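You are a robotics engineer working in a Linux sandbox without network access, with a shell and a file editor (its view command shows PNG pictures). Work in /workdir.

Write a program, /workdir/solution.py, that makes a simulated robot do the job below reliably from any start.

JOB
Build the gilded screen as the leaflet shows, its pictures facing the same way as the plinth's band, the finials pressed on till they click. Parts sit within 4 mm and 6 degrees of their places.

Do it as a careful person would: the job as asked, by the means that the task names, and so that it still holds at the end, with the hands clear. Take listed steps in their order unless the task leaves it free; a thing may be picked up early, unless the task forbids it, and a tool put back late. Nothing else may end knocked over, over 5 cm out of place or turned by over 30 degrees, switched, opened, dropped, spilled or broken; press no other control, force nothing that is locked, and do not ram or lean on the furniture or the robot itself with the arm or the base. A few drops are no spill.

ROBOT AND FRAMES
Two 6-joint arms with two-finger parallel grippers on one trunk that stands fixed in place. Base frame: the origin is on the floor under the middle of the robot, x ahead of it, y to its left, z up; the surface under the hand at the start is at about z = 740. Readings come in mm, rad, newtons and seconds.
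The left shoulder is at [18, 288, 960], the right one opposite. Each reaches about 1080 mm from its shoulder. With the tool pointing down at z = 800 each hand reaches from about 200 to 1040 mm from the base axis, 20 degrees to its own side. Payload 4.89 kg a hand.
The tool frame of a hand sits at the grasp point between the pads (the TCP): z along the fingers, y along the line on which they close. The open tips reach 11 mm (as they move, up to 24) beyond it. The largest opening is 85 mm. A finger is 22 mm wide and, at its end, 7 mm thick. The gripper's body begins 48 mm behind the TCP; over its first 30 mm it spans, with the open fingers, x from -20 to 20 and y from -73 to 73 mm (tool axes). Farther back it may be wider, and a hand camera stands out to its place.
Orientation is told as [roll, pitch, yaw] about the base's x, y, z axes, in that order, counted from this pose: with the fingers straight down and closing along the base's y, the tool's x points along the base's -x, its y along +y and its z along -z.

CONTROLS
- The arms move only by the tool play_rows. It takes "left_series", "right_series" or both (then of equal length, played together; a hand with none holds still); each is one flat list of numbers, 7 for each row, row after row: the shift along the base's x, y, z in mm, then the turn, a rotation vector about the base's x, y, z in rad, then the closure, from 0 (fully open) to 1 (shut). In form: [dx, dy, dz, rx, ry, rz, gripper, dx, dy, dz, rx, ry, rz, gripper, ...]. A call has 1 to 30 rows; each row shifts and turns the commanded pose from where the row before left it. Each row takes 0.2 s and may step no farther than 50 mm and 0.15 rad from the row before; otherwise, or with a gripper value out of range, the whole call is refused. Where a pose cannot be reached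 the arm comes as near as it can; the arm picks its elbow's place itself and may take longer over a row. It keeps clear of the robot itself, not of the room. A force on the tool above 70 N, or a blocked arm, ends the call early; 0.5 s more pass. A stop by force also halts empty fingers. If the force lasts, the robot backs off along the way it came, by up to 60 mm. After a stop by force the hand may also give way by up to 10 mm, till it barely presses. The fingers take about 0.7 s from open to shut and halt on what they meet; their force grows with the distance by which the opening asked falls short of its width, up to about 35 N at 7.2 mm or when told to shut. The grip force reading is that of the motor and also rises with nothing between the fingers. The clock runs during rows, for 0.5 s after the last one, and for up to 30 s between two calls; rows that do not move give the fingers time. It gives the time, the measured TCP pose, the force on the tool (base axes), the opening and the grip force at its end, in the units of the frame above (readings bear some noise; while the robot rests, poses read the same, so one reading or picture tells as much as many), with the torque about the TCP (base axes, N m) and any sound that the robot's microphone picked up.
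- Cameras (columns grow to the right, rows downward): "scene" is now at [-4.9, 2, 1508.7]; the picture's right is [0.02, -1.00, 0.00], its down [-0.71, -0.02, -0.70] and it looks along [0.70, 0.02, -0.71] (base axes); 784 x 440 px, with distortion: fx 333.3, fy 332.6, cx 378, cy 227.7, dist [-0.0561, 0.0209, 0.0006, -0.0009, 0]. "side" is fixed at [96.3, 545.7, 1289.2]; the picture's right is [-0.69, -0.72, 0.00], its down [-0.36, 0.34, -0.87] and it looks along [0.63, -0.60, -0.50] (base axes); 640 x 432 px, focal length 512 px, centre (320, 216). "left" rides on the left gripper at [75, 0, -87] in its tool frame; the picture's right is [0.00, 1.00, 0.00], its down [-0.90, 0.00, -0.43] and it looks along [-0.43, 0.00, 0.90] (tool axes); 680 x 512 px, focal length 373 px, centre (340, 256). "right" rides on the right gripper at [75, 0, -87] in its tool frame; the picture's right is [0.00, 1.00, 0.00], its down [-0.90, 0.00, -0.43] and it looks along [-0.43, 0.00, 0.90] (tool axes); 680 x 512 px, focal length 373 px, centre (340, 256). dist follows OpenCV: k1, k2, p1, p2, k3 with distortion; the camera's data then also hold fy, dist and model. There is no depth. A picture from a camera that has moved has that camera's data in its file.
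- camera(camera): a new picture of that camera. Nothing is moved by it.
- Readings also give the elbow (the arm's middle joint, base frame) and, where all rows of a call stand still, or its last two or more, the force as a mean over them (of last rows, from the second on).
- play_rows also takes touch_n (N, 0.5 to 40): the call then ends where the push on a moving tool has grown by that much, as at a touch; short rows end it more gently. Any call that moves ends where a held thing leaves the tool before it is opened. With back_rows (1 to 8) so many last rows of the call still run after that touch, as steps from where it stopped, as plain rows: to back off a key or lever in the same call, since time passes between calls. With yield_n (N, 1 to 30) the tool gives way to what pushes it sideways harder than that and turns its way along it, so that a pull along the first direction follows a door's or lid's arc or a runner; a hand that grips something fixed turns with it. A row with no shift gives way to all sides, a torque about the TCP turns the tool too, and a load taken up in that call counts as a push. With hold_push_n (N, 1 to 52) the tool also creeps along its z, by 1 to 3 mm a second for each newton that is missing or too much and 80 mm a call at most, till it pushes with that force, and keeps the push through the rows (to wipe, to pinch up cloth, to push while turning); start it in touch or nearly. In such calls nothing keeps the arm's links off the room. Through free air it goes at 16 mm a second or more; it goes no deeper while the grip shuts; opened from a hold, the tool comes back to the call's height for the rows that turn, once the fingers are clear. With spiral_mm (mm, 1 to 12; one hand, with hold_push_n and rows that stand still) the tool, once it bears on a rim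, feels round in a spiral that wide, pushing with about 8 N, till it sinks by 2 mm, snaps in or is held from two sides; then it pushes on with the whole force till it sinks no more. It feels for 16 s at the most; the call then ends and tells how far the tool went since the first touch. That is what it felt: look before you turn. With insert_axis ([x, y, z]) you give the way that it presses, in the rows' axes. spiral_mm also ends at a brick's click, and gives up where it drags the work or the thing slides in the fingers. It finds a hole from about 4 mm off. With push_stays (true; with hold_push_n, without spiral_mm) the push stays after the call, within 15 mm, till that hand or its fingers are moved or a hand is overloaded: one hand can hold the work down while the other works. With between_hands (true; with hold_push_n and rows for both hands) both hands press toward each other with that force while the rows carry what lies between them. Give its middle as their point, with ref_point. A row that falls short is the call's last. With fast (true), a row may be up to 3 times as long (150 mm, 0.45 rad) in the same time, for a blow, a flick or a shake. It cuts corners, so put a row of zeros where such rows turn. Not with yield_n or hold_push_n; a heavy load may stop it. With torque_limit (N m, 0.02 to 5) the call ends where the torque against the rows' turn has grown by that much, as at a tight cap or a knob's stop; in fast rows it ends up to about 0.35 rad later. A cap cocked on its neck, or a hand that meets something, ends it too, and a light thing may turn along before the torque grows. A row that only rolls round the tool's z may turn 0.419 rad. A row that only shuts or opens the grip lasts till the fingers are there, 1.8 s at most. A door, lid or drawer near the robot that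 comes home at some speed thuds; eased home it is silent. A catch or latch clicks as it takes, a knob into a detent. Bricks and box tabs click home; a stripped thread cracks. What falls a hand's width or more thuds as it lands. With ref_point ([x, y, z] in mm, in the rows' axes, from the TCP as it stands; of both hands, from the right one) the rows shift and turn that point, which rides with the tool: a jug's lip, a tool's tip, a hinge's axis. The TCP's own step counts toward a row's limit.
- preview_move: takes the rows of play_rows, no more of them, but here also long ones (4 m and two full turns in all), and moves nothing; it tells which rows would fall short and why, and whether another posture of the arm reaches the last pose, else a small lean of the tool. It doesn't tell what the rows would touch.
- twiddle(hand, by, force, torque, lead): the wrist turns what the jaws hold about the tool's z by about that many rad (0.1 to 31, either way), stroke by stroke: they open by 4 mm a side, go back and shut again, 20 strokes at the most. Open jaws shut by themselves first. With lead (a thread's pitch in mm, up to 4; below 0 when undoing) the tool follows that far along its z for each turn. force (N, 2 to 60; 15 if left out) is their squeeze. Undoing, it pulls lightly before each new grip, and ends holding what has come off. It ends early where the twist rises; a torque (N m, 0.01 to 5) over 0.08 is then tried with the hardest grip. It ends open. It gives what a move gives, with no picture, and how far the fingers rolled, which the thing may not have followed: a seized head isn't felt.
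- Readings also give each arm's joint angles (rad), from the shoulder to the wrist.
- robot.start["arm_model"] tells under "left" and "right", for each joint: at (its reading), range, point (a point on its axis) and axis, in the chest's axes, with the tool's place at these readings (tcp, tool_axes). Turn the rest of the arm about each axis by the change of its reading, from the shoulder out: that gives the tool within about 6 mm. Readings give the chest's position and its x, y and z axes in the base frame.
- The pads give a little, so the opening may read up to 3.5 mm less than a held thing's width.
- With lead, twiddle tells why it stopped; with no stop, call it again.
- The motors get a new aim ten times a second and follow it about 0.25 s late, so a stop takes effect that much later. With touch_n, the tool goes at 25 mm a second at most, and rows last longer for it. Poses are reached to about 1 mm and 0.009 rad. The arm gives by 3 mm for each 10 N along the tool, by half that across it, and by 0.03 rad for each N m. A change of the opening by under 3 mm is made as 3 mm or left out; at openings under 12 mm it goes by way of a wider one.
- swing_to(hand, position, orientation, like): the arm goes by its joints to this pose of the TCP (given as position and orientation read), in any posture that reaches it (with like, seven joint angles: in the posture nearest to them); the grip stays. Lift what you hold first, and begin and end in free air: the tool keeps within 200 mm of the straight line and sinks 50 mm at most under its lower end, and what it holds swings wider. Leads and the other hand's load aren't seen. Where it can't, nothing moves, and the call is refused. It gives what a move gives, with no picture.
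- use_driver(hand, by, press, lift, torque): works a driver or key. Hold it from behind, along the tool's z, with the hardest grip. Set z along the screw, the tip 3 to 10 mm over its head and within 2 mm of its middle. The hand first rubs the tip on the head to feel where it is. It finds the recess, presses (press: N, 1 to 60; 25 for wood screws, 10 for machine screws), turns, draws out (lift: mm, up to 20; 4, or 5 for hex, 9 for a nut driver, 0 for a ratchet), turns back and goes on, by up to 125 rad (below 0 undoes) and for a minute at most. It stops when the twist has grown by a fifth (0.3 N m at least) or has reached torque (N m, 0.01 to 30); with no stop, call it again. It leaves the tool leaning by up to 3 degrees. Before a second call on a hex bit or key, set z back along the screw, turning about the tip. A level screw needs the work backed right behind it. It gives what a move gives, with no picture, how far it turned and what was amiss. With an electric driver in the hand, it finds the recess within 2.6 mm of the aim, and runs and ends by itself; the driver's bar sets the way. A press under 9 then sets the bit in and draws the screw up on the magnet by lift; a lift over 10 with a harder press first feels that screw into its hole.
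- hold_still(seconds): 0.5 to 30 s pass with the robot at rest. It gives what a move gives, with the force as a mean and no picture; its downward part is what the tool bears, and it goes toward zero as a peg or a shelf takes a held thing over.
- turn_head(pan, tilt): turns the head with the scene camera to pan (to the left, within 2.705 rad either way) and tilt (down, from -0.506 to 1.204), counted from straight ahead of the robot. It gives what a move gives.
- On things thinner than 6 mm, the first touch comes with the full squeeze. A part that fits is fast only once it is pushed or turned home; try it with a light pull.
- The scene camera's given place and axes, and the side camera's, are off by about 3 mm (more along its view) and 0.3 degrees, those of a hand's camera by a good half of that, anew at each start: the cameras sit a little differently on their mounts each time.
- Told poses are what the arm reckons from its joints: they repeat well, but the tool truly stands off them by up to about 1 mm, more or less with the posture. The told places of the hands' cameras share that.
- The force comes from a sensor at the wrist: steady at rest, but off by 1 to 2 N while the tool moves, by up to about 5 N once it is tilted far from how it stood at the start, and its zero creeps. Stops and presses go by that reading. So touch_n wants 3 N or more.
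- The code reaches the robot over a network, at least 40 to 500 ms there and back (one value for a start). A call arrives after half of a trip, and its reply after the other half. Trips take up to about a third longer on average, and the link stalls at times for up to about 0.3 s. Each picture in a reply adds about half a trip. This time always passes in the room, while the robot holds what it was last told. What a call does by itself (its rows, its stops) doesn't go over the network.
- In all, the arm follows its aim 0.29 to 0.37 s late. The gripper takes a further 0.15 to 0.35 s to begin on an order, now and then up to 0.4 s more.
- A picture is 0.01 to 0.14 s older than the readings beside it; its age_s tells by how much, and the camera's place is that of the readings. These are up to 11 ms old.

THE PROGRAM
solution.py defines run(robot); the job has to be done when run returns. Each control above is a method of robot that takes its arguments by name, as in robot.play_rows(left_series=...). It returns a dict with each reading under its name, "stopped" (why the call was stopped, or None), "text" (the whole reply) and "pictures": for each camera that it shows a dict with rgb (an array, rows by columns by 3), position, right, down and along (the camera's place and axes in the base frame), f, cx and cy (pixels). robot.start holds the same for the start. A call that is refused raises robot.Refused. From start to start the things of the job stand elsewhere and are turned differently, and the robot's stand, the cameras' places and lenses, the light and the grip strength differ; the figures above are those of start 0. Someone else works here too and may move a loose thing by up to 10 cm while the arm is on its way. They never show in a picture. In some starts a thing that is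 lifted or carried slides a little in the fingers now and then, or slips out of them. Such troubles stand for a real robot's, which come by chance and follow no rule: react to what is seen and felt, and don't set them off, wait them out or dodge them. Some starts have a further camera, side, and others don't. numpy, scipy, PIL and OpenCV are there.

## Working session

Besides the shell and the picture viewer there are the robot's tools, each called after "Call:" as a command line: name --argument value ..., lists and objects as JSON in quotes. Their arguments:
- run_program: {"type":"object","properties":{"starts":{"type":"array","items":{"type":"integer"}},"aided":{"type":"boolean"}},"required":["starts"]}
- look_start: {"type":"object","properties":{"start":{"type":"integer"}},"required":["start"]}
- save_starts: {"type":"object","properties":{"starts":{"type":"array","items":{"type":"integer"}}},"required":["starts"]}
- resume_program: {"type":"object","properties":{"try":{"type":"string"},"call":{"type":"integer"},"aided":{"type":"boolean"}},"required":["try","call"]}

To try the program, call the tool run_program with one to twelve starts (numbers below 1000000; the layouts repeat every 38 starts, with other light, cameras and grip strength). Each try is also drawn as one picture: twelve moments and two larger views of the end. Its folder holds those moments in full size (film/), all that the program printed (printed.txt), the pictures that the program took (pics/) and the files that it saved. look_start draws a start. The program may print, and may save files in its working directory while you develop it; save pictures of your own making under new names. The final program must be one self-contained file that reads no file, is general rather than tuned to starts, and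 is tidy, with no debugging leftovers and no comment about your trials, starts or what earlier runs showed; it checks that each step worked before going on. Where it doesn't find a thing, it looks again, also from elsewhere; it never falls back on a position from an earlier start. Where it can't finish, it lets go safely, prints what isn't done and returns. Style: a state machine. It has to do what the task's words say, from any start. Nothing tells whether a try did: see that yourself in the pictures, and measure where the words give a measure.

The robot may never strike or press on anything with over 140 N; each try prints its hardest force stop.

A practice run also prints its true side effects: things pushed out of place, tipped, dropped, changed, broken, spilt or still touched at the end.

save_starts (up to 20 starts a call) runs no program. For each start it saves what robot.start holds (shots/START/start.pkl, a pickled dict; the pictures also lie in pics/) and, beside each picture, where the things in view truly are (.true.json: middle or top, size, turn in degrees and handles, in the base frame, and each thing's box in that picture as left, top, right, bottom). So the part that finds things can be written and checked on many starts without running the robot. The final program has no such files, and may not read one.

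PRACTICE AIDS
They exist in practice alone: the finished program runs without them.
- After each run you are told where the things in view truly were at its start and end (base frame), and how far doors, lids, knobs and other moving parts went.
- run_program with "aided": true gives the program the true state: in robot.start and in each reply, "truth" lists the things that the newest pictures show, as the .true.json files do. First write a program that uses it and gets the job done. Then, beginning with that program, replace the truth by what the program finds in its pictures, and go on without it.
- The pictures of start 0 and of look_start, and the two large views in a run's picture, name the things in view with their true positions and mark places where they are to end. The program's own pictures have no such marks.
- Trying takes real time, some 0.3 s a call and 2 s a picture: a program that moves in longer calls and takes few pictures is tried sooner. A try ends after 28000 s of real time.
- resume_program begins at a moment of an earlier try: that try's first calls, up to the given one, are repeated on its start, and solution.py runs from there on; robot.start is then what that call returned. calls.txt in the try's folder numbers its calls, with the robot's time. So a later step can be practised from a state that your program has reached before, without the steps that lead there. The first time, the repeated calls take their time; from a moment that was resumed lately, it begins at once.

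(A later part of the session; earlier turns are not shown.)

```bash
cd /workdir; cat src/h_plan.py
```

```text
# ------------------------------------------------------------------ choosing grasps

HOVER = 12.0
# Where no grasp has room, the fingers may feel their way in with so much less clearance.
SQUEEZES = (0, 3, 5)
COST_LIMIT = 12.0


def tight(room):
    """The cost of having only so many mm to spare."""
    return 2 / (1 + room) if room >= 0 else np.inf


def lean_costs(tools):
    """The cost of leaning the tool; one that points upward is ruled out."""
    down = -tools[..., 2, 2]
    return np.where(down > -0.1, 0.6 * np.arccos(np.clip(down, -1, 1)) ** 2, np.inf)


def unlike(options, most):
    """The cheapest of some (cost, leg, ...), no two of them with much the same grasp."""
    kept = []
    for option in sorted((option for option in options if option[0] < np.inf), key=lambda option: option[0]):
        hand, tool = option[1].hand, option[1].grasp.tool
        rivals = [leg.grasp.tool for _, leg, *_ in kept if leg.hand is hand]
        if len(rivals) < most and all(apart(tool, rival) > 30 or norm((tool - rival)[:3, 3]) > 12 for rival in rivals):
            kept.append(option)
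    return kept


class Leg:
    """One hand's share in moving a part: its grasp, and how far it opens to take the part.

    A hand that gets the part from the other one meets it at the part's pose meeting.
    """

    def __init__(self, hand, grasp, opening=None, squeeze=0):
        self.hand, self.grasp, self.opening, self.squeeze = hand, grasp, opening, squeeze
        self.meeting = None


class Plan:
    """How a part gets into a slot.

    legs:  the hands that hold it in turn
    twin:  the turn with which the part goes into its seat; None if it is only laid down elsewhere
    sink:  how far above the seat it is let go
    """

    def __init__(self, cost, part, slot, legs, twin, sink):
        self.cost, self.part, self.slot, self.legs = cost, part, slot, legs
        self.twin, self.sink = twin, sink


class Planner:
    """Weighs the ways to bring one part into one slot."""

    def __init__(self, hands, scene, part, slot, squeeze=0):
        self.hands, self.scene, self.part, self.slot = hands, scene, part, slot
        self.kind, self.obstacles, self.squeeze = part.kind, scene.obstacles(part), squeeze
        self.neighbours = [(middle, half - squeeze) for middle, half in self.obstacles]
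        self.rest, self.seat = scene.settled(part), scene.jig @ slot.seat
        self.tools = np.array([grasp.tool for grasp in self.kind.grasps])
        self.costs = np.array([grasp.cost for grasp in self.kind.grasps])
        self.pick_costs = self.costs + lean_costs(self.rest @ self.tools)

    def seat_costs(self, tools):
        """The cost of each tool's lean at the seat, and of a camera that sees the joint from too high."""
        tools = self.seat @ tools
        sight = tools[..., :3, :3] @ CAMERA + tools[..., :3, 3] - apply(self.scene.jig, self.slot.joint)
        return lean_costs(tools) + 0.8 * np.maximum(unit(sight)[..., 2] - 0.5, 0)

    def take(self, hand, grasp):
        """The cost of picking the part up with a grasp, and the leg that does it."""
        tool, around = self.rest @ grasp.tool, self.neighbours + placed(self.rest, self.kind.shape.hull)
        room = hand.room(tool, grasp.width, self.neighbours)
        if room >= 0 and hand.room(raised(tool, 40), grasp.width, self.neighbours) >= 0:
            for extra, cost in ((22, 0), (14, 0.4), (9, 1.0), (5, 2.0)):
                opening = min(grasp.width + extra, WIDEST)
                way = hand.least_room([back(tool, far) for far in (0, 12, STANDOFF, CLEAR)], opening, around)
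                if way >= 0:
                    cost += hand.stretch(back(tool, STANDOFF)) + hand.wariness(tool)
                    return cost + tight(room) + tight(way), Leg(hand, grasp, opening, self.squeeze)
        return np.inf, None

    def put(self, hand, grasp, twin):
        """The cost of setting the part in with a grasp, and how far it then has to sink by itself."""
        tool, top = self.seat @ twin @ grasp.tool, self.kind.stroke + HOVER
        opening = min(grasp.width + RELEASE, WIDEST)
        if hand.room(raised(tool, top), grasp.width, self.obstacles) < 0:
            return np.inf, None
        for sink in range(0, self.kind.sinks + 1, 2):
            low = raised(tool, sink)
            if hand.room(low, opening, self.obstacles) >= (1 if sink else 0):
                down = [raised(tool, height) for height in np.linspace(sink, top, 5)]
                away = [back(low, far) for far in (0, 15, STANDOFF, CLEAR)]
                seated = self.obstacles + placed(self.seat, self.kind.shape.hull)
                room = min(hand.least_room(down, grasp.width, self.obstacles), hand.least_room(away, opening, seated))
                return 0.06 * sink + 2 * tight(room) + hand.stretch(raised(tool, top)), sink
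        return np.inf, None

    def direct(self, limit):
        """The best plan under a cost limit by which one hand takes the part and sets it in, or None."""
        twins, best = self.kind.twins, None
        costs = self.pick_costs[:, None] + self.seat_costs(np.array(twins) @ self.tools[:, None])
        for index in np.argsort(costs.min(1)):
            if costs[index].min() + 0.6 >= limit:
                break
            for hand in self.hands:
                taking, leg = self.take(hand, self.kind.grasps[index])
                for turn in np.argsort(costs[index]):
                    cost = costs[index, turn] + taking
                    if cost + 0.6 >= limit:
                        break
                    putting, sink = self.put(hand, leg.grasp, twins[turn])
                    if cost + putting < limit:
                        limit = cost + putting
                        best = Plan(limit, self.part, self.slot, [leg], twins[turn], sink)
        return best

    def from_hand(self, hand):
        """The best plan for the part as a hand now holds it, or None."""
        leg, plans = Leg(hand, Grasp(inverse(hand.grip), hand.opening, 0)), []
        for twin in self.kind.twins:
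            cost, sink = self.put(hand, leg.grasp, twin)
            cost += self.seat_costs(twin @ leg.grasp.tool)
            if cost < np.inf:
                plans.append(Plan(cost, self.part, self.slot, [leg], twin, sink))
        return min(plans, key=lambda plan: plan.cost) if plans else self.relay([(0, [leg])])

    def starts(self):
        """Some good ways to pick the part up, as (cost, legs), the best first."""
        options = [(cost + taking, leg)
                   for grasp, cost in zip(self.kind.grasps, self.pick_costs) if cost < 9
                   for hand in self.hands for taking, leg in [self.take(hand, grasp)]]
        return [(cost, [leg]) for cost, leg in unlike(options, 12)]

    def aside(self):
        """A plan that only takes the part out of a tight spot, or None."""
        return next((Plan(cost, self.part, self.slot, legs, None, 0) for cost, legs in self.starts), None)

    def relay(self, starts):
        """The best plan that goes on from one of some (cost, legs) with one or two hand-overs, or None."""
        if not starts or self.kind is FINIAL:
            return None
        options = [(cost + putting, Leg(hand, grasp), sink)
                   for grasp, cost in zip(self.kind.grasps, self.costs + self.seat_costs(self.tools)) if cost < 4
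                   for hand in self.hands for putting, sink in [self.put(hand, grasp, UPRIGHT)]]
        ends = [(cost, leg.hand, Grasp(inverse(twin) @ leg.grasp.tool, leg.grasp.width, 0), twin, sink)
                for cost, leg, sink in unlike(options, 20) for twin in self.kind.twins]
        return self.last_pass(starts, ends) or self.last_pass(self.middle_pass(starts), ends)

    def middle_pass(self, starts):
        """Some good ways to go on from the best starts with a hand-over, as (cost, legs)."""
        grasps = [grasp for grasp in self.kind.grasps if grasp.cost < 2.3]
        options = [(cost + grasp.cost + passing, leg, legs)
                   for cost, legs in starts[:3] for grasp in grasps[::1 + len(grasps) // 400]
                   for passing, leg in [self.pass_on(legs[-1], grasp)]]
        return [(cost, legs + [leg]) for cost, leg, legs in unlike(options, 20)]

    def last_pass(self, starts, ends):
        """The best plan that joins a start to a grasp that can set the part in, or None."""
        pairs = [(first + last, legs, grasp, twin, sink) for first, legs in starts
                 for last, hand, grasp, twin, sink in ends if hand is not legs[-1].hand]
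        best = None
        for cost, legs, grasp, twin, sink in sorted(pairs, key=lambda pair: pair[0]):
            if best and cost + 1 >= best.cost:
                break
            passing, leg = self.pass_on(legs[-1], grasp)
            if cost + passing < (best.cost if best else np.inf):
                best = Plan(cost + passing, self.part, self.slot, legs + [leg], twin, sink)
        return best

    def pass_on(self, giver, grasp):
        """The cost of passing the part to a grasp of the other hand, and the leg of that hand."""
        taker, room = Leg(giver.hand.other, grasp, min(grasp.width + 18, WIDEST)), np.inf
        for mover, opening, holder in ((taker, taker.opening, giver), (giver, giver.grasp.width + RELEASE, taker)):
            holding = gripper_boxes(holder.grasp.tool, holder.grasp.width)
            for far in (0, 15, STANDOFF, CLEAR):
                moving = gripper_boxes(back(mover.grasp.tool, far), opening)
                room = min(room, gaps(moving, holding).min() - HAND_GAP)
                if room < 0 or gaps(moving, self.kind.shape.hull).min() < 2:
                    return np.inf, None
        for meeting in self.meetings(giver, taker):
            if all(self.meeting_room(meeting, *legs) >= 0 for legs in ((taker, giver), (giver, taker))):
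                taker.meeting = meeting
                return 1 + 3 * tight(room), taker
        return np.inf, None

    def meetings(self, *legs):
        """Poses of the part over the board at which each hand comes from its own side, the best first."""
        left, right = (apply(leg.grasp.tool, (20, 0, -200)) for leg in sorted(legs, key=lambda leg: leg.hand.side))
        frame = facing(self.kind.centre, unit(left - right), self.kind.centre - (left + right) / 2)
        x, _, z = self.scene.jig[:3, 3]
        for height, dip, yaw, roll in itertools.product((130, 210, 290), (0.4, 0, 0.9, 1.4), (0, 0.4, -0.4),
                                                        (0, 0.4, -0.4)):
            place = (np.clip(x - 110, 520, 620), 0, z + height)
            turn = spin(Z, yaw) @ spin(Y, -dip) @ spin(X, roll) @ facing(0 * X, Y, -Z)
            yield pose(place) @ turn @ inverse(frame)

    def meeting_room(self, meeting, mover, holder):
        """How many mm one hand has to spare where it meets the other, and on its way there."""
        tools = [back(meeting @ mover.grasp.tool, far) for far in (0, CLEAR)]
        other = holder.hand.boxes(meeting @ holder.grasp.tool, holder.grasp.width)
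        room = mover.hand.least_room(tools, WIDEST, self.obstacles) - 12
        if room < 0:
            return room
        arms = [solid for tool in tools for solid in mover.hand.arm.boxes(tool)]
        load = placed(meeting, self.kind.shape.hull)
        return min(room, gaps(arms, other).min() - 20, gaps(load, self.obstacles).min() - 20)


def best_plan(planners):
    """The plan for the first slot that has one, given each slot's planners; else one that moves a part aside."""
    for rivals in planners:
        plan = None
        for planner in rivals:
            plan = planner.direct(plan.cost if plan else COST_LIMIT) or plan
        for planner in rivals:
            plan = plan or planner.relay(planner.starts)
        if plan:
            return plan
    return next(filter(None, (planner.aside() for rivals in planners for planner in rivals)), None)


def resting_pose(hand, scene):
    """A pose of the tool at which its part lies on a free spot, steadily if that can be."""
    kind, obstacles = hand.part.kind, scene.obstacles()
    steady = [rest.frame @ twin @ inverse(hand.grip) for rest in kind.rests if rest.steady for twin in kind.twins]
    turns = sorted(steady, key=lambda tool: tool[2, 2])[:2] + [facing(0 * X, -Z, Y), facing(0 * X, unit(X - Z), Y)]
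    for turn, spot, yaw in itertools.product(turns, scene.free_spots()[:20], (0, 1, -1, 2, -2, 3, -3, 4)):
        tool = pose(spot, yaw * np.pi / 4 * Z) @ pose(turn=turn[:3, :3])
        tips = corners(placed(tool, finger_boxes(hand.opening)))
        tool = raised(tool, spot[2] - np.vstack([apply(tool @ hand.grip, kind.shape.points), tips])[:, 2].min())
        above = raised(tool, 20)
        if (hand.least_room([above, raised(above, SLIDE), back(above, CLEAR)], WIDEST, obstacles) > 12
                and gaps(hand.load(above), obstacles).min() > 12):
            return tool
    raise Trouble('there is no free spot')


def pressing_pose(hands, point, depth, obstacles):
    """The hand and pose with which one shut finger's end best presses a point down by depth."""
    options = []
    for hand, lean, yaw in itertools.product(hands, (0, 0.15, 0.3), np.arange(4) * QUARTER):
        along = np.sin(lean) * unit((point - hand.arm.base) * (1, 1, 0)) - np.cos(lean) * Z
        tool = facing(point, along, heading(yaw)) @ pose((0, -3.75, -finger_tip(0)))
        room = hand.least_room([raised(tool, STANDOFF), tool, raised(tool, -depth)], 0, obstacles)
        options.append((min(room, 10) - 10 * lean - abs(hand.arm.twist(tool)), hand, tool, room))
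    _, hand, tool, room = max(options, key=lambda option: option[0])
    if room < -2:
        raise Trouble('no hand can come down on the part')
    return hand, tool
```

```bash
cd /workdir; cat src/d_parts.py
```

```text
# ------------------------------------------------------------------ the kit

# The jig's frame lies in the middle of the plinth's top; the band faces its -x.
PITCH = 82.0
POST_YS = PITCH * np.array([-1.5, -0.5, 0.5, 1.5])
BAY_YS = PITCH * np.array([-1.0, 0.0, 1.0])
BOARD_TOP, TABLE_TOP = -30.0, -42.0


def frame_marks(corner, first, second, step=2.0):
    """The four sides of a rectangle."""
    corners = np.array(corner, float) + np.array([0 * first, first, first + second, second, 0 * first])
    return np.vstack([line(a, b, step) for a, b in zip(corners, corners[1:])])


def spots(middle, *ranges):
    return np.array(middle, float) + lattice(*ranges)


PLINTH = Shape([box((-50, 50), (-150, 150), (BOARD_TOP, 0))],
               marks=[frame_marks((-8.6, y - 6.1, 0), 17.2 * X, 12.2 * Y, 1.2) for y in POST_YS]
               + [frame_marks((-50, -140, -20), 280 * Y, 16 * Z, 8)],
               cores=[box((x - 12, x + 12), (y - 19, y + 19), (BOARD_TOP, BOARD_TOP + 6))
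                      for x in (-48, 48) for y in (-141, 141)])
BOARD = box((-170, 130), (-400, 400), (TABLE_TOP - 100, BOARD_TOP))
UNSEEN_POSTS = box((40, 130), (-400, 400), (BOARD_TOP, 160))
CLUTTER = [box((-130, 130), (y, 1200), (TABLE_TOP, TABLE_TOP + height)) for y, height in ((465, 55), (495, 115))]
UNSEEN = box((350, 1500), (-1200, 1200), (0, 960))
TABLE = box((-600, 900), (-1200, 1200), (TABLE_TOP - 100, TABLE_TOP))
LEAFLET = Shape(marks=[frame_marks((0, -210, 0), 420 * Y, 297 * Z, 8)],
                hull=[box((-12, 110), (-228, 228), (-30, 315))])


class Grasp:
    """A pose of the tool in a part's frame, with the part's width there and a cost."""

    def __init__(self, tool, width, cost):
        self.tool, self.width, self.cost = tool, width, cost


def pinch(closing, width, anchors, bites, cost=0.0, count=24):
    """Grasps that close along one axis of a part, coming from all round that axis.

    Each anchor is (point, cost); each bite is (how far the tips reach past the point, how far
    the point lies beside the pads' middle, cost).
    """
    first = -Z if abs(closing[2]) < 0.5 else X
    grasps = []
    for angle, side, (point, far), (depth, aside, poor) in itertools.product(
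            np.arange(count) * 2 * np.pi / count, (1, -1), anchors, bites):
        tool = facing(point, apply(spin(closing, angle), first), side * closing)
        grasps.append(Grasp(tool @ pose((aside, 0, depth - finger_tip(width))), width, cost + far + poor))
    return grasps


class Rest:
    """A way in which a part stands or lies, with a point of it that then shows a telling paint.

    A propped part has one end up in the air or on something else.
    """

    def __init__(self, turn, height, paint, key, holder=(), fallen=False, propped=False):
        self.frame = shifted(turn, -apply(turn, key))
        self.key_height = height - self.frame[2, 3]
        self.paint, self.holder, self.fallen = paint, list(holder), fallen
        self.steady = not holder and not propped
        self.doubt = 0.1 if fallen else -0.05 if holder else 0


class Kind:
    """One sort of part, in the frame that it has in the finished screen.

    paints:  (paint, points, normal) of its faces
    rests:   the ways in which it can stand or lie, the usual one first
    twins:   the turns that leave it looking the same
    stroke:  how far above its seat it first meets what takes it
    sinks:   how far it may slide down its grooves by itself where the hand can't follow
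    peek:    how far in front of its slot it is first held, since it hides the slot from its hand
    motif:   points that its picture covers, and leaves bare when it is upside down
    """

    def __init__(self, name, count, shape, paints, rests, grasps, twins, stroke, sinks=0, peek=0, motif=()):
        self.name, self.count, self.shape, self.paints = name, count, shape, paints
        self.rests, self.grasps, self.twins = rests, grasps, twins
        self.stroke, self.sinks, self.peek, self.motif = stroke, sinks, peek, motif
        self.two_faced = any(normal is None or normal[0] > 0 for _, _, normal in paints)
        self.centre = shape.hull[0][0][:3, 3]
        self.radius = norm(shape.hull[0][1])
        points = corners(shape.hull)
        self.sole = points[points[:, 2] < points[:, 2].min() + 1]

    def lookalikes(self, frame):
        """A pose and those that look much the same from afar."""
        if self is FINIAL:
            frames = [frame]
            if self.rolls(frame):
                frames.append(about(frame, self.centre, self.leanings(frame)[1]))
            return [about(other, self.centre, turn * np.pi / 4 * Z) for other in frames for turn in range(8)]
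        if self is RAIL:
            rolled = [about(frame, self.centre, side * QUARTER * frame[:3, 1]) for side in (-1, 1)]
            return [frame, max(rolled, key=lambda other: other[2, 2])]
        return [frame]

    def as_before(self, frame, before):
        """Of the poses in which a part with two like faces looks the same, the nearest to an earlier one."""
        axes = frame[:3, :3].T if self is GREEN else [frame[:3, 2]] if self is CREST else []
        frames = [frame] + [about(frame, self.centre, np.pi * axis) for axis in axes]
        return min(frames, key=lambda other: norm(turn_between(before, other)))

    def rolls(self, frame):
        return self is FINIAL and abs(frame[2, 2]) < 0.7

    def unrolled(self, frame):
        """The same pose, but with its y level if the part looks the same however it is rolled."""
        return facing(frame[:3, 3], frame[:3, 2], cross(Z, frame[:3, 2])) if self.rolls(frame) else frame

    def leanings(self, frame):
        """The turns that bring a lying finial onto its side and onto its nose, the smaller first."""
        axis, lean = unit(cross(Z, frame[:3, 2])), angle_between(frame[:3, 2], Z)
        return sorted((axis * (rest - lean) for rest in (SIDE_LEAN, NOSE_LEAN)), key=norm)

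    def righting(self, frame):
        """The smallest turn after which the part would rest on a level surface."""
        if self.rolls(frame):
            return self.leanings(frame)[0]
        up = max(frame[:3, :3].T, key=lambda axis: abs(axis[2]))
        return cross(up, Z) * np.sign(up[2])

    def levers(self, frame, axes):
        """How far the part reaches out from each of three axes through its centre."""
        arms = (corners(self.shape.hull) - self.centre) @ frame[:3, :3].T
        return np.array([np.linalg.norm(np.cross(arms, axis), axis=1).max() for axis in axes[:3, :3].T])

    def sigma(self, frame, level, upright):
        """Bounds on shifts and turns for a part whose ends are unsure by so many mm."""
        turns = np.array([upright, upright, level]) / self.levers(frame, UPRIGHT)
        return np.array([level, level, upright, *np.minimum(turns, 0.15)])

    def slack(self, scale):
        """Bounds on how the part may have slid between the pads, along and about the tool's axes."""
        rocking = 0.06 if self is FINIAL else 0.01
        return np.array([3 * scale, 0.5, 3 * scale, rocking, 0.06 * scale, rocking])

    def moved(self, first, second):
        """How far the ends of the part have moved between two poses; a finial may have rolled."""
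        points = [(0, 0, 0), (0, 0, 35)] if self is FINIAL else corners(self.shape.hull)
        return np.linalg.norm(apply(first, points) - apply(second, points), axis=1).max()


UPRIGHT, HALF_TURN = np.eye(4), spin(Z, np.pi)
ON_BACK, ON_FACE = spin(Y, QUARTER), spin(Y, -QUARTER)
# How far a finial leans where it lies on its side, and where it has tipped onto its nose.
SIDE_LEAN, NOSE_LEAN = 1.484, 2.18
LOW_BITES = [(0, 0), (4, 0.5), (-4, 0.5)]


def bites(*depths):
    """Bites of these depths, the first being the best, in the pads' middle or beside it."""
    return [(depth, aside, 0.4 * rank + cost) for rank, depth in enumerate(depths)
            for aside, cost in LOW_BITES]


def post():
    flanges = [box(side * np.array(x), (-11, 11), z) for side in (-1, 1)
               for x, z in (((4.7, 11), (0, 124)), ((7, 11), (124, 130)))]
    shape = Shape(flanges + [box((-4.7, 4.7), (-6, 6), (0, 130)), box((-8, 8), (-5.5, 5.5), (-20, 0))],
                  [Lathe([(130, 0), (130, 4), (156, 4), (160, 2.2), (160, 0)], count=10)],
                  [line((x, y, 6), (x, y, 125), 4) for x in (-11, 11) for y in (-6.25, 6.25)],
                  hull=[box((-11, 11), (-11, 11), (0, 130)), box((-4, 4), (-4, 4), (130, 160)),
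                        box((-8, 8), (-5.5, 5.5), (-20, 0))])
    paints = [('gilt', spots((0, 0, 146), (Z, 8, 4)), None)]
    paints += [('gilt', spots((11 * side, 0, 70), (Z, 45, 15)), side * X) for side in (-1, 1)]
    anchors = [((0, 0, z), cost) for z, cost in ((116, 0), (100, 1), (65, 2), (30, 3))]
    return Kind('post', 4, shape, paints,
                [Rest(UPRIGHT, 26, 'gilt', (-11, 0, 45), [box((-22, 22), (-28, 28), (-26, 0))]),
                 Rest(UPRIGHT, 20, 'gilt', (0, 0, 146), fallen=True),
                 *(Rest(spin(axis, QUARTER), 11, 'gilt', (0, 0, 146), fallen=True) for axis in (Y, X)),
                 *(Rest(spin(heading(roll), QUARTER + slant), height, 'gilt', (0, 0, 146), fallen=True, propped=True)
                   for roll in np.arange(4) * np.pi / 4 for slant, height in ((0.17, 36), (-0.17, 12), (-0.17, -18)))],
                pinch(X, 22, anchors, bites(20, 9)) + pinch(Y, 22, anchors, bites(20, 9), 1.0),
                [UPRIGHT, HALF_TURN], stroke=20)


def panel(name, count, paint, height, stroke, sinks, stripes=(), rear='pale', plain=(-27, 27), motif=()):
    shape = Shape([box((-4, 4), (-34, 34), (0, height))],
                  marks=[line((-4, y, 2), (-4, y, height - 2), 3) for y in (-32, 32)]
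                  + [line((-4, -30, z), (-4, 30, z), 4) for z in stripes])
    face = np.vstack([spots((-4, y, height / 2 + 4), (Z, height / 2 - 12, 4)) for y in plain])
    top = [((0, y, height), abs(y) / 5) for y in (0, -6, 6)]
    grasps = (pinch(X, 8, top, [(20, 0, 0), (13, 0, 0.3), (10, 0, 0.8)], count=72)
              + pinch(X, 8, [((0, -22, height / 2), 0), ((0, 22, height / 2), 0), ((0, 0, 8), 0)],
                      [(10, 0, 0)], 2.0)
              + pinch(Y, 68, [((0, 0, z), 0) for z in (12, height / 2, height - 12)],
                      [(12, 0, 0), (2.8, 0, 1.0)], 2.0))
    key = (-4, 24, height - 13)
    return Kind(name, count, shape, [(paint, face, -X)] + [(paint, face * (-1, 1, 1), X)] * (rear == paint),
                [Rest(UPRIGHT, 4, paint, key, [box((-12, 12), (-42.5, 42.5), (-4, 12))]),
                 Rest(UPRIGHT, 0, paint, key, fallen=True), Rest(ON_BACK, 4, paint, key, fallen=True),
                 Rest(ON_FACE, 4, rear, (4, 0, height / 2), fallen=True)],
                grasps, [UPRIGHT], stroke, sinks, motif=[(-4, side * y, z) for y, z in motif for side in (-1, 1)])


def rail():
    shape = Shape([box((-9, 9), (-28, 28), (0, 16)), box((-4, 4), (-34, 34), (0, 16))],
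                  marks=[circle(2, pose((x, y, 8), QUARTER * Y), 4) for x in (-9, 9)
                         for y in np.arange(-3, 4) * 7.5])
    along = [((0, y, 8), abs(y) / 8) for y in (0, -17, 17)]
    paints = [('shiny', spots((6.5 * side, 0, 8 + 8 * up), (Y, 20, 10)), up * Z) for side in (-1, 1) for up in (-1, 1)]
    paints += [('shiny', spots((9 * side, 0, z), (Y, 20, 10)), side * X) for side in (-1, 1) for z in (3.5, 12.5)]
    paints += [('ruby', spots((9 * side, 0, 8), (Y, 22.5, 7.5)), side * X) for side in (-1, 1)]
    return Kind('rail', 3, shape, paints,
                [Rest(UPRIGHT, 0, 'shiny', (0, 0, 8)), Rest(ON_BACK, 9, 'shiny', (0, 0, 8)),
                 Rest(spin(X, 0.33), 8.5, 'shiny', (0, 0, 8), propped=True)],
                pinch(X, 18, along, bites(5.5, 2.5, -1)) + pinch(Z, 16, along, bites(6.5, 3, 0), 0.5)
                + pinch(Y, 68, along[:1], bites(5.5, 2.5, -1), 1.5),
                [UPRIGHT, HALF_TURN], stroke=90, sinks=22)


def beam():
    marks = [circle(4.55, pose((0, y, 18)), 14) for y in POST_YS]
    marks.append(frame_marks((-4.3, -12.25, 18), 8.6 * X, 24.5 * Y, 1.5))
    along = [((0, y, 9), abs(y) / 15) for y in (0, -15, 15, -40, 40, -70, 70)]
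    return Kind('beam', 1, Shape([box((-14, 14), (-145, 145), (0, 18))], marks=marks),
                [('dark', spots((0, 0, 9) + 9 * side * Z, (X, 9, 9), (Y, 120, 30)), side * Z) for side in (-1, 1)],
                [Rest(UPRIGHT, 0, 'dark', (0, 22, 18)), Rest(ON_BACK, 14, 'gilt', (-14, 0, 9), fallen=True)],
                pinch(X, 28, along, bites(6.5, 3.5, 0, -4.2)) + pinch(Z, 18, along, bites(11, 4), 0.5),
                [UPRIGHT, HALF_TURN], stroke=30, peek=45)


def finial():
    profile = [(0, 0), (0, 9), (12, 9), (15, 10.1), (18.5, 10.4), (21.5, 10.1), (26, 7.7), (30, 4.7), (35, 0)]
    shape = Shape(lathes=[Lathe(profile)], marks=[circle(4.1, UPRIGHT, 14)], cores=[box((-6, 6), (-6, 6), (0, 20))],
                  hull=[box((-9.5, 9.5), (-9.5, 9.5), (0, 27)), box((-4, 4), (-4, 4), (27, 35))])
    round_bites = [(8.7, 0, 0), (14, 0, 0.1), (6, 0, 0.8)] + [
        (depth, side * aside, cost) for depth, aside, cost in ((7, 2.5, 0.3), (6.2, 5, 0.7)) for side in (-1, 1)]
    grasps = [grasp for angle in np.arange(12) * np.pi / 12
              for grasp in pinch(heading(angle), 20.8, [((0, 0, 18), 0)], round_bites)]
    grasps += pinch(Z, 35, [((0, 0, 17.5), 0)], bites(8, 6) + [(6, 7, 1), (6, -7, 1)], 2.0)
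    return Kind('finial', 4, shape, [('shiny', spots((0, 0, 15), (Z, 8, 8), (X, 4, 4), (Y, 4, 4)), None)],
                [Rest(spin(Y, SIDE_LEAN), 9, 'gilt', (0, 0, 15)), Rest(UPRIGHT, 0, 'gilt', (0, 0, 15)),
                 Rest(spin(Y, NOSE_LEAN), 21.2, 'gilt', (0, 0, 15), propped=True)],
                grasps, [spin(Z, angle) for angle in np.arange(24) * np.pi / 12], stroke=12)


def crest():
    sun, tenon = pose((0, 0, 28.5), QUARTER * Y), box((-4, 4), (-12, 12), (-12, 0))
    turns = [sun @ spin(Z, angle) for angle in np.arange(12) * np.pi / 6]
    rays = [line(apply(turn, (12.5, 2.3 * side, face)), apply(turn, (20, 0.2 * side, face)))
            for turn in turns for side in (-1, 1) for face in (-4, 4)]
    shape = Shape([box((-4.5, 4.5), (-20, 20), (0, 7.5)), tenon],
                  [Lathe([(-4, 0), (-4, 25), (4, 25), (4, 0)], sun, 60)],
                  rays, [box((-24, 24), (-6.4, 6.4), (-4, 4), turn) for turn in turns[:6]],
                  hull=[box((-4, 4), (-25, 25), (0, 53.5)), tenon])
    rim = circle(23, sun, 8)[:, :3]
    disc = [((0, 0, 28.5), 0)]
    return Kind('crest', 1, shape, [('gilt', rim, None)],
                [Rest(UPRIGHT, 17, 'gilt', (0, 0, 51), [box((-12, 12), (-21, 21), (-17, 0))]),
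                 Rest(UPRIGHT, 12, 'gilt', (0, 0, 51), fallen=True), Rest(ON_BACK, 4, 'gilt', (0, 0, 51), fallen=True),
                 Rest(spin(X, -1.382), 19.6, 'gilt', (0, -22, 32.5), fallen=True)],
                pinch(X, 8, disc, [(-3, 0, 0), (-15.5, 0, 1)]) + pinch(Y, 50, disc, [(2.8, 0, 0), (10, 0, 0)], 2.0),
                [UPRIGHT], stroke=12, peek=30)


POST, RAIL, BEAM, FINIAL, CREST = post(), rail(), beam(), finial(), crest()
GREEN = panel('green panel', 3, 'green', 40, stroke=130, sinks=40, stripes=(34, 36.5), rear='green', plain=(-22, 0, 22))
LILY, OLIVE, STAR = (panel(name, 1, paint, 73, stroke=74, sinks=0, motif=motif) for name, paint, motif in (
    ('lily panel', 'red', [(13, 44), (17, 45), (13, 48), (13, 41), (3.5, 56), (3.5, 60)]),
    ('olive panel', 'gilt', [(19, 49), (16, 47), (14, 42), (9.5, 56), (9, 52), (12, 38)]),
    ('star panel', 'blue', [(10, 42), (13, 42), (15, 42), (6, 48), (0.5, 55), (0.5, 58)])))
KINDS = [POST, GREEN, LILY, STAR, OLIVE, CREST, BEAM, RAIL, FINIAL]


class Slot:
    """A place in the screen; its anchors are the slots of the parts that take this one."""

    def __init__(self, kind, y, z, anchors=()):
        self.kind, self.seat, self.anchors = kind, pose((0, y, z)), anchors
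        self.joint = np.array([0, y, z + kind.stroke + kind.sole[0, 2]])
        self.filled = False


def leaflet_steps():
    """The slots, step by step as the leaflet shows them."""
    posts = [Slot(POST, y, 0) for y in POST_YS]
    top = Slot(BEAM, 0, 130, posts)
    greens, rails, pictures = ([Slot(kind, y, z, posts[i:i + 2]) for i, (y, kind) in enumerate(zip(BAY_YS, kinds))]
                               for z, kinds in ((0, [GREEN] * 3), (40, [RAIL] * 3), (56, [STAR, OLIVE, LILY])))
    finials = [Slot(FINIAL, y, 148, [anchor]) for y, anchor in zip(POST_YS, posts)]
    return [posts, greens, rails, pictures, [top], finials, [Slot(CREST, 0, 148, [top])]]
```

```bash
cd /workdir; cat src/j_job.py
```

```text
# ------------------------------------------------------------------ the job

class State(enum.Enum):
    PREPARE = 'calibrate the hand cameras and clear the view'
    LOCATE = 'find the jig from afar'
    SURVEY = 'look over the whole table'
    SEARCH = 'look round for a part that is not where it was'
    CHOOSE = 'pick the next slot, its part and the grasp'
    APPROACH = 'come near the part and see where it lies'
    GRASP = 'take the part and lift it'
    HAND_OVER = 'pass the part to the other hand'
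    REPLAN = 'plan anew for the part as it is held'
    CARRY = 'bring the part over its slot'
    ALIGN = 'line the part up by sight'
    PROBE = 'feel for the mouth of the slot'
    INSERT = 'lower the part by touch'
    SNAP = 'push the finial on till it clicks'
    RELEASE = 'let go and draw back'
    CHECK = 'see whether the part sits'
    INSPECT = 'take a closer look at a part that does not seem to sit'
    PRESS = 'press the part home with a finger tip'
    REVIEW = 'see whether the finials and the crest are still on'
    RECOVER = 'get clear after a trouble'
    SET_DOWN = 'lay the part down on a free spot'
    FINISH = 'take the hands away'
    DONE = 'done'


MOST_TROUBLES = 14
MOST_SURVEYS = 4
MOST_PRESSES = 2
# How far above its seat a part may be seen and still count as home.
HOME = 3.5
HEAD_TURNS = ((0, 0.79), (0.35, 0.7), (-0.35, 0.7), (0, 0.55))
# Where a part is tried, in turn, round the place that it was aimed at; sight is least sure along x.
PROBES = sorted(lattice((X, 2, 1), (Y, 1, 1)), key=lambda offset: norm(offset * (1, 2.1, 1)))


class Job:
    """The state machine: each state is a method that returns the next state."""

    def __init__(self, robot):
        self.link = Link(robot)
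        self.hands = [Hand(side, self.link) for side in ('left', 'right')]
        self.hands[0].other, self.hands[1].other = self.hands[::-1]
        self.scene = None
        self.plan = None
        self.seat = None
        self.lost_at = self.doubted = self.suspects = None
        self.finished = {}
        self.surveys = self.troubles = self.presses = 0

    def run(self, state=State.PREPARE):
        while state is not State.DONE:
            try:
                state = getattr(self, state.name.lower())()
            except (Trouble, ValueError) as trouble:
                print(f'While trying to {state.value}: {trouble}.')
                self.troubles += 1
                if state is State.FINISH:
                    break
                state = State.FINISH if self.troubles > MOST_TROUBLES + 3 else State.RECOVER
        steps = self.scene.steps if self.scene else leaflet_steps()
        left = [slot.kind.name for step in steps for slot in step if slot not in self.finished]
        print('Not done, or not seen in place: ' + ', '.join(left) + '.' if left else 'The screen is built.')

    @property
    def hand(self):
        """The hand that holds the part of the plan, or is to take it."""
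        return self.plan.legs[0].hand

    def park(self, *hands):
        for hand in hands:
            if apart(hand.tool, hand.home) > 20:
                hand.travel(hand.home, self.scene.obstacles())

    # Finding things

    def overview(self):
        return View(self.link.call('camera', camera='scene')['pictures']['scene'])

    def look_from(self, targets):
        """Takes a picture of each (point, direction of sight, distance) with the hand that does it best."""
        scene, shots, tours = self.scene, [], {hand: [] for hand in self.hands}
        obstacles = scene.obstacles() + placed(scene.jig, [UNSEEN_POSTS] if scene.missing(POST) else [])
        for target, sight, distance in targets:
            def askew(eye):
                return 4 * angle_between(unit(target - eye), sight)

            offers = [(cost + norm(hand.arm.base - target) / 500 + farther / 100, tool, hand)
                      for hand in self.hands for farther in (0, 25)
                      for cost, tool in itertools.islice(
                          hand.viewpoints(target, distance + farther, obstacles, askew, hand.home), 1)]
            if offers:
                _, tool, hand = min(offers, key=lambda offer: offer[0])
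                tours[hand].append(tool)
        self.park(*self.hands)
        for hand, tools in tours.items():
            while tools:
                tools.sort(key=lambda tool: apart(tool, hand.tool))
                if hand.visit([(0, tools.pop(0))], obstacles):
                    shots.append((hand, hand.look()))
            hand.travel(hand.home, obstacles)
        if not shots:
            raise Trouble('no hand gets to where it could see')
        return shots

    def prepare(self):
        for hand in self.hands:
            hand.calibrate()
            hand.goes(hand.home, [UNSEEN])
        return State.LOCATE

    def locate(self):
        for pan, tilt in HEAD_TURNS:
            self.link.call('turn_head', pan=pan, tilt=tilt)
            view = self.overview()
            jig, quality = find_plinth(view)
            if quality > 0.35:
                self.scene = self.scene or Scene(jig)
                self.scene.jig = jig
                self.scene.find_leaflet([view])
                return State.SURVEY
        raise Trouble('the plinth is nowhere to be seen')

    def survey(self):
        scene, turn = self.scene, heading(0.9 * self.surveys * (-1) ** self.surveys)
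        self.surveys += 1
        shots = self.look_from([(apply(scene.jig, (x, y, BOARD_TOP)), np.sin(lean) * turn - np.cos(lean) * Z, 300)
                                for x, lean in ((-140, 0.37), (-10, 0.6), (100, 0.15))
                                for y in (-350, -180, -10, 150, 300, 440)])
        views = [view for _, view in shots]
        if not scene.find_jig(views):
            return State.LOCATE if self.surveys < MOST_SURVEYS else State.FINISH
        for hand in self.hands:
            own = [view for owner, view in shots if owner is hand]
            hand.neutral = scene.board_tint(own, hand.neutral)
            for view in own:
                view.neutral = hand.neutral
        scene.find_leaflet(views + [self.overview()])
        scene.take_stock(views, scene.ground(), thorough=self.surveys > 1 or bool(scene.built()))
        return State.SURVEY if self.surveys < 2 and any(map(scene.missing, KINDS)) else State.CHOOSE

    def search(self):
        middle = apply(inverse(self.scene.jig), self.lost_at) * (1, 1, 0) + BOARD_TOP * Z
        shots = self.look_from([(apply(self.scene.jig, middle + 50 * heading(turn)),
                                 unit(-0.5 * heading(turn) - Z), 280) for turn in np.pi / 4 + np.arange(4) * QUARTER])
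        self.scene.take_stock([view for _, view in shots], self.scene.ground(middle, (170, 170)))
        return State.SURVEY if any(map(self.scene.missing, KINDS)) and not self.surveys else State.CHOOSE

    def lose(self, frame):
        """Notes that the part of the plan, last known at this pose, has to be found again."""
        part = self.plan.part
        print(f'Looking for the {part.kind.name} again.')
        part.pose = frame
        self.scene.forget(part)
        self.lost_at, self.plan = part.centre, None
        self.troubles += 1
        return State.SEARCH

    # Taking a part

    def choose(self):
        scene, self.plan, self.presses = self.scene, None, 0
        if self.doubted:
            # A part whose paint shows in its slot, and that has turned up nowhere else, is there.
            self.doubted.filled, self.doubted = scene.missing(self.doubted.kind) > 0, None
        slots = scene.next_slots()
        if self.troubles > MOST_TROUBLES:
            return State.FINISH
        if not slots:
            return State.REVIEW
        parts = [part for part in scene.parts if part.kind in [slot.kind for slot in slots]]
        parts = [part for part in parts if part.caught] or parts
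        middle = np.mean([part.centre for part in parts] or [0 * X], 0)
        slots.sort(key=lambda slot: -norm(apply(scene.jig, slot.joint) - middle))
        for squeeze in SQUEEZES if self.surveys else SQUEEZES[:2]:
            self.plan = best_plan([[Planner(self.hands, scene, part, slot, squeeze)
                                    for part in parts if part.kind is slot.kind] for slot in slots])
            if self.plan:
                return State.APPROACH
        return State.SURVEY if self.surveys < MOST_SURVEYS else State.FINISH

    def approach(self):
        scene, hand, part, legs = self.scene, self.hand, self.plan.part, self.plan.legs
        grasp, planned, views = legs[0].grasp, part.pose, []
        hand.tried.append(part.pose @ grasp.tool)
        self.park(hand.other)
        for close in (False, True):
            standoff = back(part.pose @ grasp.tool, STANDOFF)
            if close:
                hand.travel(standoff, scene.obstacles(), legs[0].opening)
            elif not hand.visit(self.side_views(part, standoff), scene.obstacles()):
                continue
            views.append(hand.look())
            if not scene.follow(part, views, 1.2 if len(views) > 1 else 3, 1.2):
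                return self.lose(part.pose)
            if part.kind.moved(planned, part.pose) > 3:
                cost, leg = Planner(self.hands, scene, part, self.plan.slot, legs[0].squeeze).take(hand, grasp)
                if cost == np.inf:
                    self.troubles += 1
                    return State.CHOOSE
                legs[0] = leg
        hand.asked = legs[0].opening
        return State.GRASP

    def side_views(self, part, standoff):
        """Poses from which the hand sees a part from another side than at its standoff."""
        marks, in_way = apply(part.pose, part.kind.shape.points[::10]), self.scene.solids(part)
        own, face = unit(part.centre - apply(standoff, CAMERA)), part.pose[:3, 0]

        def cost(eye):
            sight = unit(part.centre - eye)
            return (4 * hidden(eye, marks, in_way).mean() + 3 * max(sight @ own - 0.5, 0) + 2 * (sight[2] + 0.75) ** 2
                    - 0.5 * sight[0] - (sight @ face if part.holder or part.kind.motif else 0))

        return self.hand.viewpoints(part.centre, 150 + 0.8 * part.kind.radius, self.scene.obstacles(), cost, standoff)

    def grasp(self):
        hand, part, grasp = self.hand, self.plan.part, self.plan.legs[0].grasp
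        hand.seize(part, grasp)
        self.scene.parts.remove(part)
        if part.caught:
            # Drawn out askew, it would take the posts along.
            upright = about(part.pose, part.kind.sole.mean(0), part.kind.righting(part.pose))
            hand.feel(upright @ grasp.tool, 8, step=2)
        hand.move(raised(hand.tool, 40), step=8)
        return self.onward()

    def onward(self):
        if self.plan.twin is None:
            return State.SET_DOWN
        return State.HAND_OVER if len(self.plan.legs) > 1 else State.CARRY

    def has_slid(self):
        """Whether the part lies so differently in the fingers that the plan may not hold."""
        return self.plan.part.kind.moved(inverse(self.plan.legs[0].grasp.tool), self.hand.grip) > 7

    def hand_over(self):
        giver, leg, part = self.hand, self.plan.legs[1], self.plan.part
        taker, kind, obstacles = leg.hand, part.kind, self.scene.obstacles()
        self.park(taker)
        giver.travel(leg.meeting @ inverse(giver.grip), obstacles)
        taker.travel(back(leg.meeting @ leg.grasp.tool, CLEAR), obstacles, leg.opening)
        views = [taker.look(), giver.look()]
        held, quality = fit_held(kind, giver.tool @ giver.grip, views, [], giver.tool)
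        if quality < 0.4:
            raise Trouble(f'the {kind.name} is not to be seen in the fingers')
        part.pose = giver.regrip(held)
        if self.has_slid():
            return State.REPLAN
        taker.seize(part, leg.grasp)
        self.plan.legs.pop(0)
        giver.let_go()
        self.park(giver)
        return self.onward()

    def replan(self):
        plan = Planner(self.hands, self.scene, self.plan.part, self.plan.slot).from_hand(self.hand)
        if plan is None:
            return State.SET_DOWN
        self.plan = plan
        return self.onward()

    # Setting a part in

    def tool_at(self, height):
        """The pose of the tool that holds the part so far above its seat."""
        return raised(self.seat @ self.plan.twin, height) @ inverse(self.hand.grip)

    def carry(self):
        slot = self.plan.slot
        self.seat = self.scene.jig @ slot.seat
        above = self.tool_at(slot.kind.stroke + HOVER + SLIDE)
        self.hand.travel(shifted(above, -slot.kind.peek * self.seat[:3, 0]), self.scene.obstacles())
        self.post_watcher(self.hand, self.tool_at(self.plan.sink))
        return State.ALIGN

    def post_watcher(self, hand, low):
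        """Brings the idle hand's camera to where it sees the joint, clear of the hand on its way down to low."""
        scene, slot = self.scene, self.plan.slot
        joint = apply(scene.jig, slot.joint)
        swept = hand.body() + hand.boxes(low, WIDEST) + hand.boxes(back(low, CLEAR), WIDEST)
        in_way = gripper_boxes(hand.tool, hand.opening) + scene.solids(slot)
        held = corners(placed(raised(self.seat, slot.kind.stroke + HOVER), slot.kind.shape.hull))
        marks = np.vstack([held[held[:, 2] < joint[2] + 60], joint + lattice((X, 12, 12), (Y, 12, 12)) + Z])
        own = unit(joint - apply(hand.tool, CAMERA))

        def cost(eye):
            sight = unit(joint - eye)
            return (4 * hidden(eye, marks, in_way).mean() + 2 * (sight @ own) ** 2 + 1.5 * sight[1] ** 2
                    + 2 * (sight[2] + 0.5) ** 2)

        places = hand.other.viewpoints(joint + 5 * Z, max(200, 1.9 * slot.kind.radius), scene.obstacles() + swept,
                                       cost, hand.other.home)
        if not hand.other.visit(places, scene.obstacles()):
            self.park(hand.other)

    def views_of_slot(self):
        joint = apply(self.scene.jig, self.plan.slot.joint)
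        return [hand.look() for hand in (self.hand, self.hand.other) if norm(hand.tool[:3, 3] - joint) < 300]

    def align(self):
        hand, slot = self.hand, self.plan.slot
        kind = slot.kind
        for _ in range(6):
            views = self.views_of_slot()
            held, self.seat, quality = self.scene.measure(views, slot, hand.tool @ hand.grip, hand.tool)
            if quality < 0.4:
                raise Trouble(f'the {kind.name} is not to be seen in the fingers')
            held = hand.regrip(right_way_up(kind, held, views, self.scene.solids()))
            if self.has_slid():
                return State.REPLAN
            goal = self.tool_at(kind.stroke + 4)
            miss = np.linalg.norm(apply(goal @ hand.grip, kind.sole) - apply(held, kind.sole), axis=1).max()
            if hand.tool[2, 3] > goal[2, 3] + HOVER:
                hand.move(self.tool_at(kind.stroke + HOVER + SLIDE), step=8)
            hand.aim(goal)
            if miss < 2.5:
                return State.PROBE
        raise Trouble(f'the {kind.name} could not be lined up')

    def probe(self):
        hand, above = self.hand, self.hand.tool
        self.link.heard.clear()
        for offset in PROBES:
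            if offset.any():
                hand.move(shifted(above, offset), step=1)
            if hand.feel(raised(hand.tool, -10), 5, step=1) < 1.5:
                self.seat = shifted(self.seat, offset)
                return State.INSERT
            hand.move(raised(hand.tool, above[2, 3] - hand.tool[2, 3]), step=2)
        raise Trouble(f'the {self.plan.slot.kind.name} did not go in')

    def insert(self):
        hand, kind, sink = self.hand, self.plan.slot.kind, self.plan.sink
        if kind.stroke > sink + 20:
            hand.feel(self.tool_at(sink + 5), 8)
        low = self.tool_at(sink)[2, 3]
        hand.feel(raised(hand.tool, low - hand.tool[2, 3] - (0 if sink else 5)), 5, step=1)
        if hand.tool[2, 3] > low + (6 if kind is FINIAL else 4.5):
            raise Trouble(f'the {kind.name} stuck on its way down')
        return State.SNAP if kind is FINIAL else State.RELEASE

    def snap(self):
        for force in (20, 30):
            if not self.link.clicked():
                self.hand.feel(raised(self.hand.tool, -14), force, step=1)
        return State.RELEASE

    def release(self):
        self.plan.slot.filled = True
        slid = max(self.tool_at(self.plan.sink)[2, 3] - self.hand.tool[2, 3], 0)
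        self.hand.let_go(self.plan.legs[0].grasp.width, slid + (5 if self.plan.slot.kind is FINIAL else 2))
        return State.CHECK

    def height_over_seat(self, plan, views):
        """How far above its seat the views show a part; None if they don't show it in line with the seat."""
        scene, slot, twin = self.scene, plan.slot, plan.twin
        kind, self.seat = slot.kind, scene.jig @ slot.seat
        found, self.seat, quality = scene.measure(views, slot, self.seat @ twin)
        offset = apply(found, kind.centre) - apply(self.seat @ twin, kind.centre)
        if (quality < 0.35 or paint_share(kind, found, views, scene.solids(slot)) < 0.45 or offset[2] < -5
                or norm(offset[:2]) > 4 or angle_between(found[:3, 2], Z) > np.radians(6)):
            return None
        plan.part.pose = found
        return offset[2]

    def sits(self, height):
        """Whether a part seen at this height is home; a finial has to have clicked or to have been pressed."""
        if height is None or height > HOME:
            return False
        return self.plan.slot.kind is not FINIAL or self.link.clicked() or self.presses > 0

    def accept(self):
        self.finished[self.plan.slot], self.troubles, self.surveys = self.plan, 0, 0
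        for hand in self.hands:
            hand.tried, hand.by_touch = [], False
        return State.CHOOSE

    def check(self):
        views = self.views_of_slot()
        return self.accept() if views and self.sits(self.height_over_seat(self.plan, views)) else State.INSPECT

    def inspect(self):
        slot, part = self.plan.slot, self.plan.part
        middle = apply(self.seat, slot.kind.centre)
        shots = self.look_from([(middle, unit(X + aside * Y - 0.6 * Z), 200 + slot.kind.radius)
                                for aside in (-0.5, 0.5)])
        views = [view for _, view in shots]
        height = self.height_over_seat(self.plan, views)
        if self.sits(height):
            return self.accept()
        if height is None and not self.scene.find_caught(part, slot, self.plan.twin, views):
            paint = paint_share(slot.kind, part.pose, views, self.scene.solids(slot), unseen=0)
            slot.filled, self.doubted = False, slot if paint > 0.6 else None
            return self.lose(self.seat @ self.plan.twin)
        deep = corners(part.hull)[:, 2].max() < apply(self.scene.jig, slot.joint)[2]
        if self.presses < MOST_PRESSES and (height is not None or deep):
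            return State.PRESS
        print(f'The {slot.kind.name} does not sit; taking it again.')
        slot.filled, part.holder, part.caught = False, [], True
        self.scene.parts.append(part)
        self.troubles += 1
        return State.CHOOSE

    def press(self):
        scene, slot, part = self.scene, self.plan.slot, self.plan.part
        self.presses += 1
        top = apply(part.pose, part.kind.centre)
        top[2] = corners(part.hull)[:, 2].max()
        depth = min(part.pose[2, 3] - self.seat[2, 3], 25)
        hand, tool = pressing_pose(self.hands, top, depth, scene.obstacles(slot))
        self.plan.legs[0].hand = hand
        hand.travel(raised(tool, STANDOFF), scene.obstacles() + part.hull, 0)
        self.post_watcher(hand, raised(tool, -depth))
        hand.feel(raised(tool, -depth - 5), 8, step=2)
        for force in (25, 40) if part.kind is FINIAL else (14,):
            if not self.link.clicked():
                hand.feel(raised(hand.tool, -18), force, step=1)
        hand.move(raised(tool, STANDOFF), step=8)
        hand.spread(WIDEST, scene.obstacles() + part.hull)
        return State.CHECK

    def review(self):
        if self.suspects is None:
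            plans = [plan for slot, plan in self.finished.items() if slot.kind in (FINIAL, CREST)]
            self.suspects = [plan for plan in plans if plan.slot.kind is FINIAL and self.link.popped]
            shots = self.look_from([(apply(self.scene.jig, (0, y, 140)), unit(X - 0.5 * Z), 270) for y in (-50, 50)])
            for plan in plans:
                height = self.height_over_seat(plan, [copy.copy(view) for _, view in shots])
                if plan not in self.suspects and (height is None or height > HOME):
                    self.suspects.append(plan)
        if not self.suspects:
            return State.FINISH
        self.plan = self.finished.pop(self.suspects.pop().slot)
        self.seat = self.scene.jig @ self.plan.slot.seat
        self.link.heard.clear()
        return State.INSPECT

    # Troubles

    def recover(self):
        if self.scene is None:
            return State.LOCATE if self.troubles < 3 else State.DONE
        if self.plan is None:
            return State.CHOOSE
        hand, slot, part = self.hand, self.plan.slot, self.plan.part
        if not hand.other.part and hand.other.asked == 0:
            hand.other.let_go(WIDEST)
        if part in self.scene.parts:
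            if gaps(placed(hand.tool, finger_boxes(hand.opening)), part.hull).min() < 15:
                hand.let_go(self.plan.legs[0].opening - RELEASE)
            return State.CHOOSE
        self.seat = self.scene.jig @ slot.seat
        held = hand.tool @ hand.grip
        near = self.plan.twin is not None and norm((apply(held, part.kind.centre) - self.seat[:3, 3])[:2]) < 25
        if not hand.part:
            if hand.asked == 0 and hand.opening > 4 and not slot.filled:
                # The part has slid through the fingers and hangs by a thinner end.
                self.park(hand.other)
                self.lower(hand)
            hand.let_go(hand.opening if slot.filled else self.plan.legs[0].grasp.width)
            slot.filled = near or slot.filled
            return State.CHECK if slot.filled else self.lose(held)
        if near:
            hand.move(raised(hand.tool, max(self.tool_at(slot.kind.stroke + HOVER)[2, 3] - hand.tool[2, 3], 0)), step=5)
        return State.SET_DOWN if self.troubles % 3 == 0 or self.troubles > MOST_TROUBLES else State.REPLAN

    def lower(self, hand):
        """Goes straight down till what the hand holds stands on something."""
        hand.feel(raised(hand.tool, self.scene.jig[2, 3] + TABLE_TOP - hand.tool[2, 3]), 4, step=2)

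    def set_down(self):
        hand = self.hand
        tool = resting_pose(hand, self.scene)
        self.park(hand.other)
        hand.travel(raised(tool, 15 + SLIDE), self.scene.obstacles())
        hand.feel(raised(tool, -12), 4, step=2)
        held = hand.tool @ hand.grip
        hand.let_go()
        return self.lose(held)

    def finish(self):
        for hand in self.hands:
            if hand.part:
                self.lower(hand)
                hand.let_go()
        self.park(*self.hands)
        return State.DONE


def run(robot):
    Job(robot).run()
```

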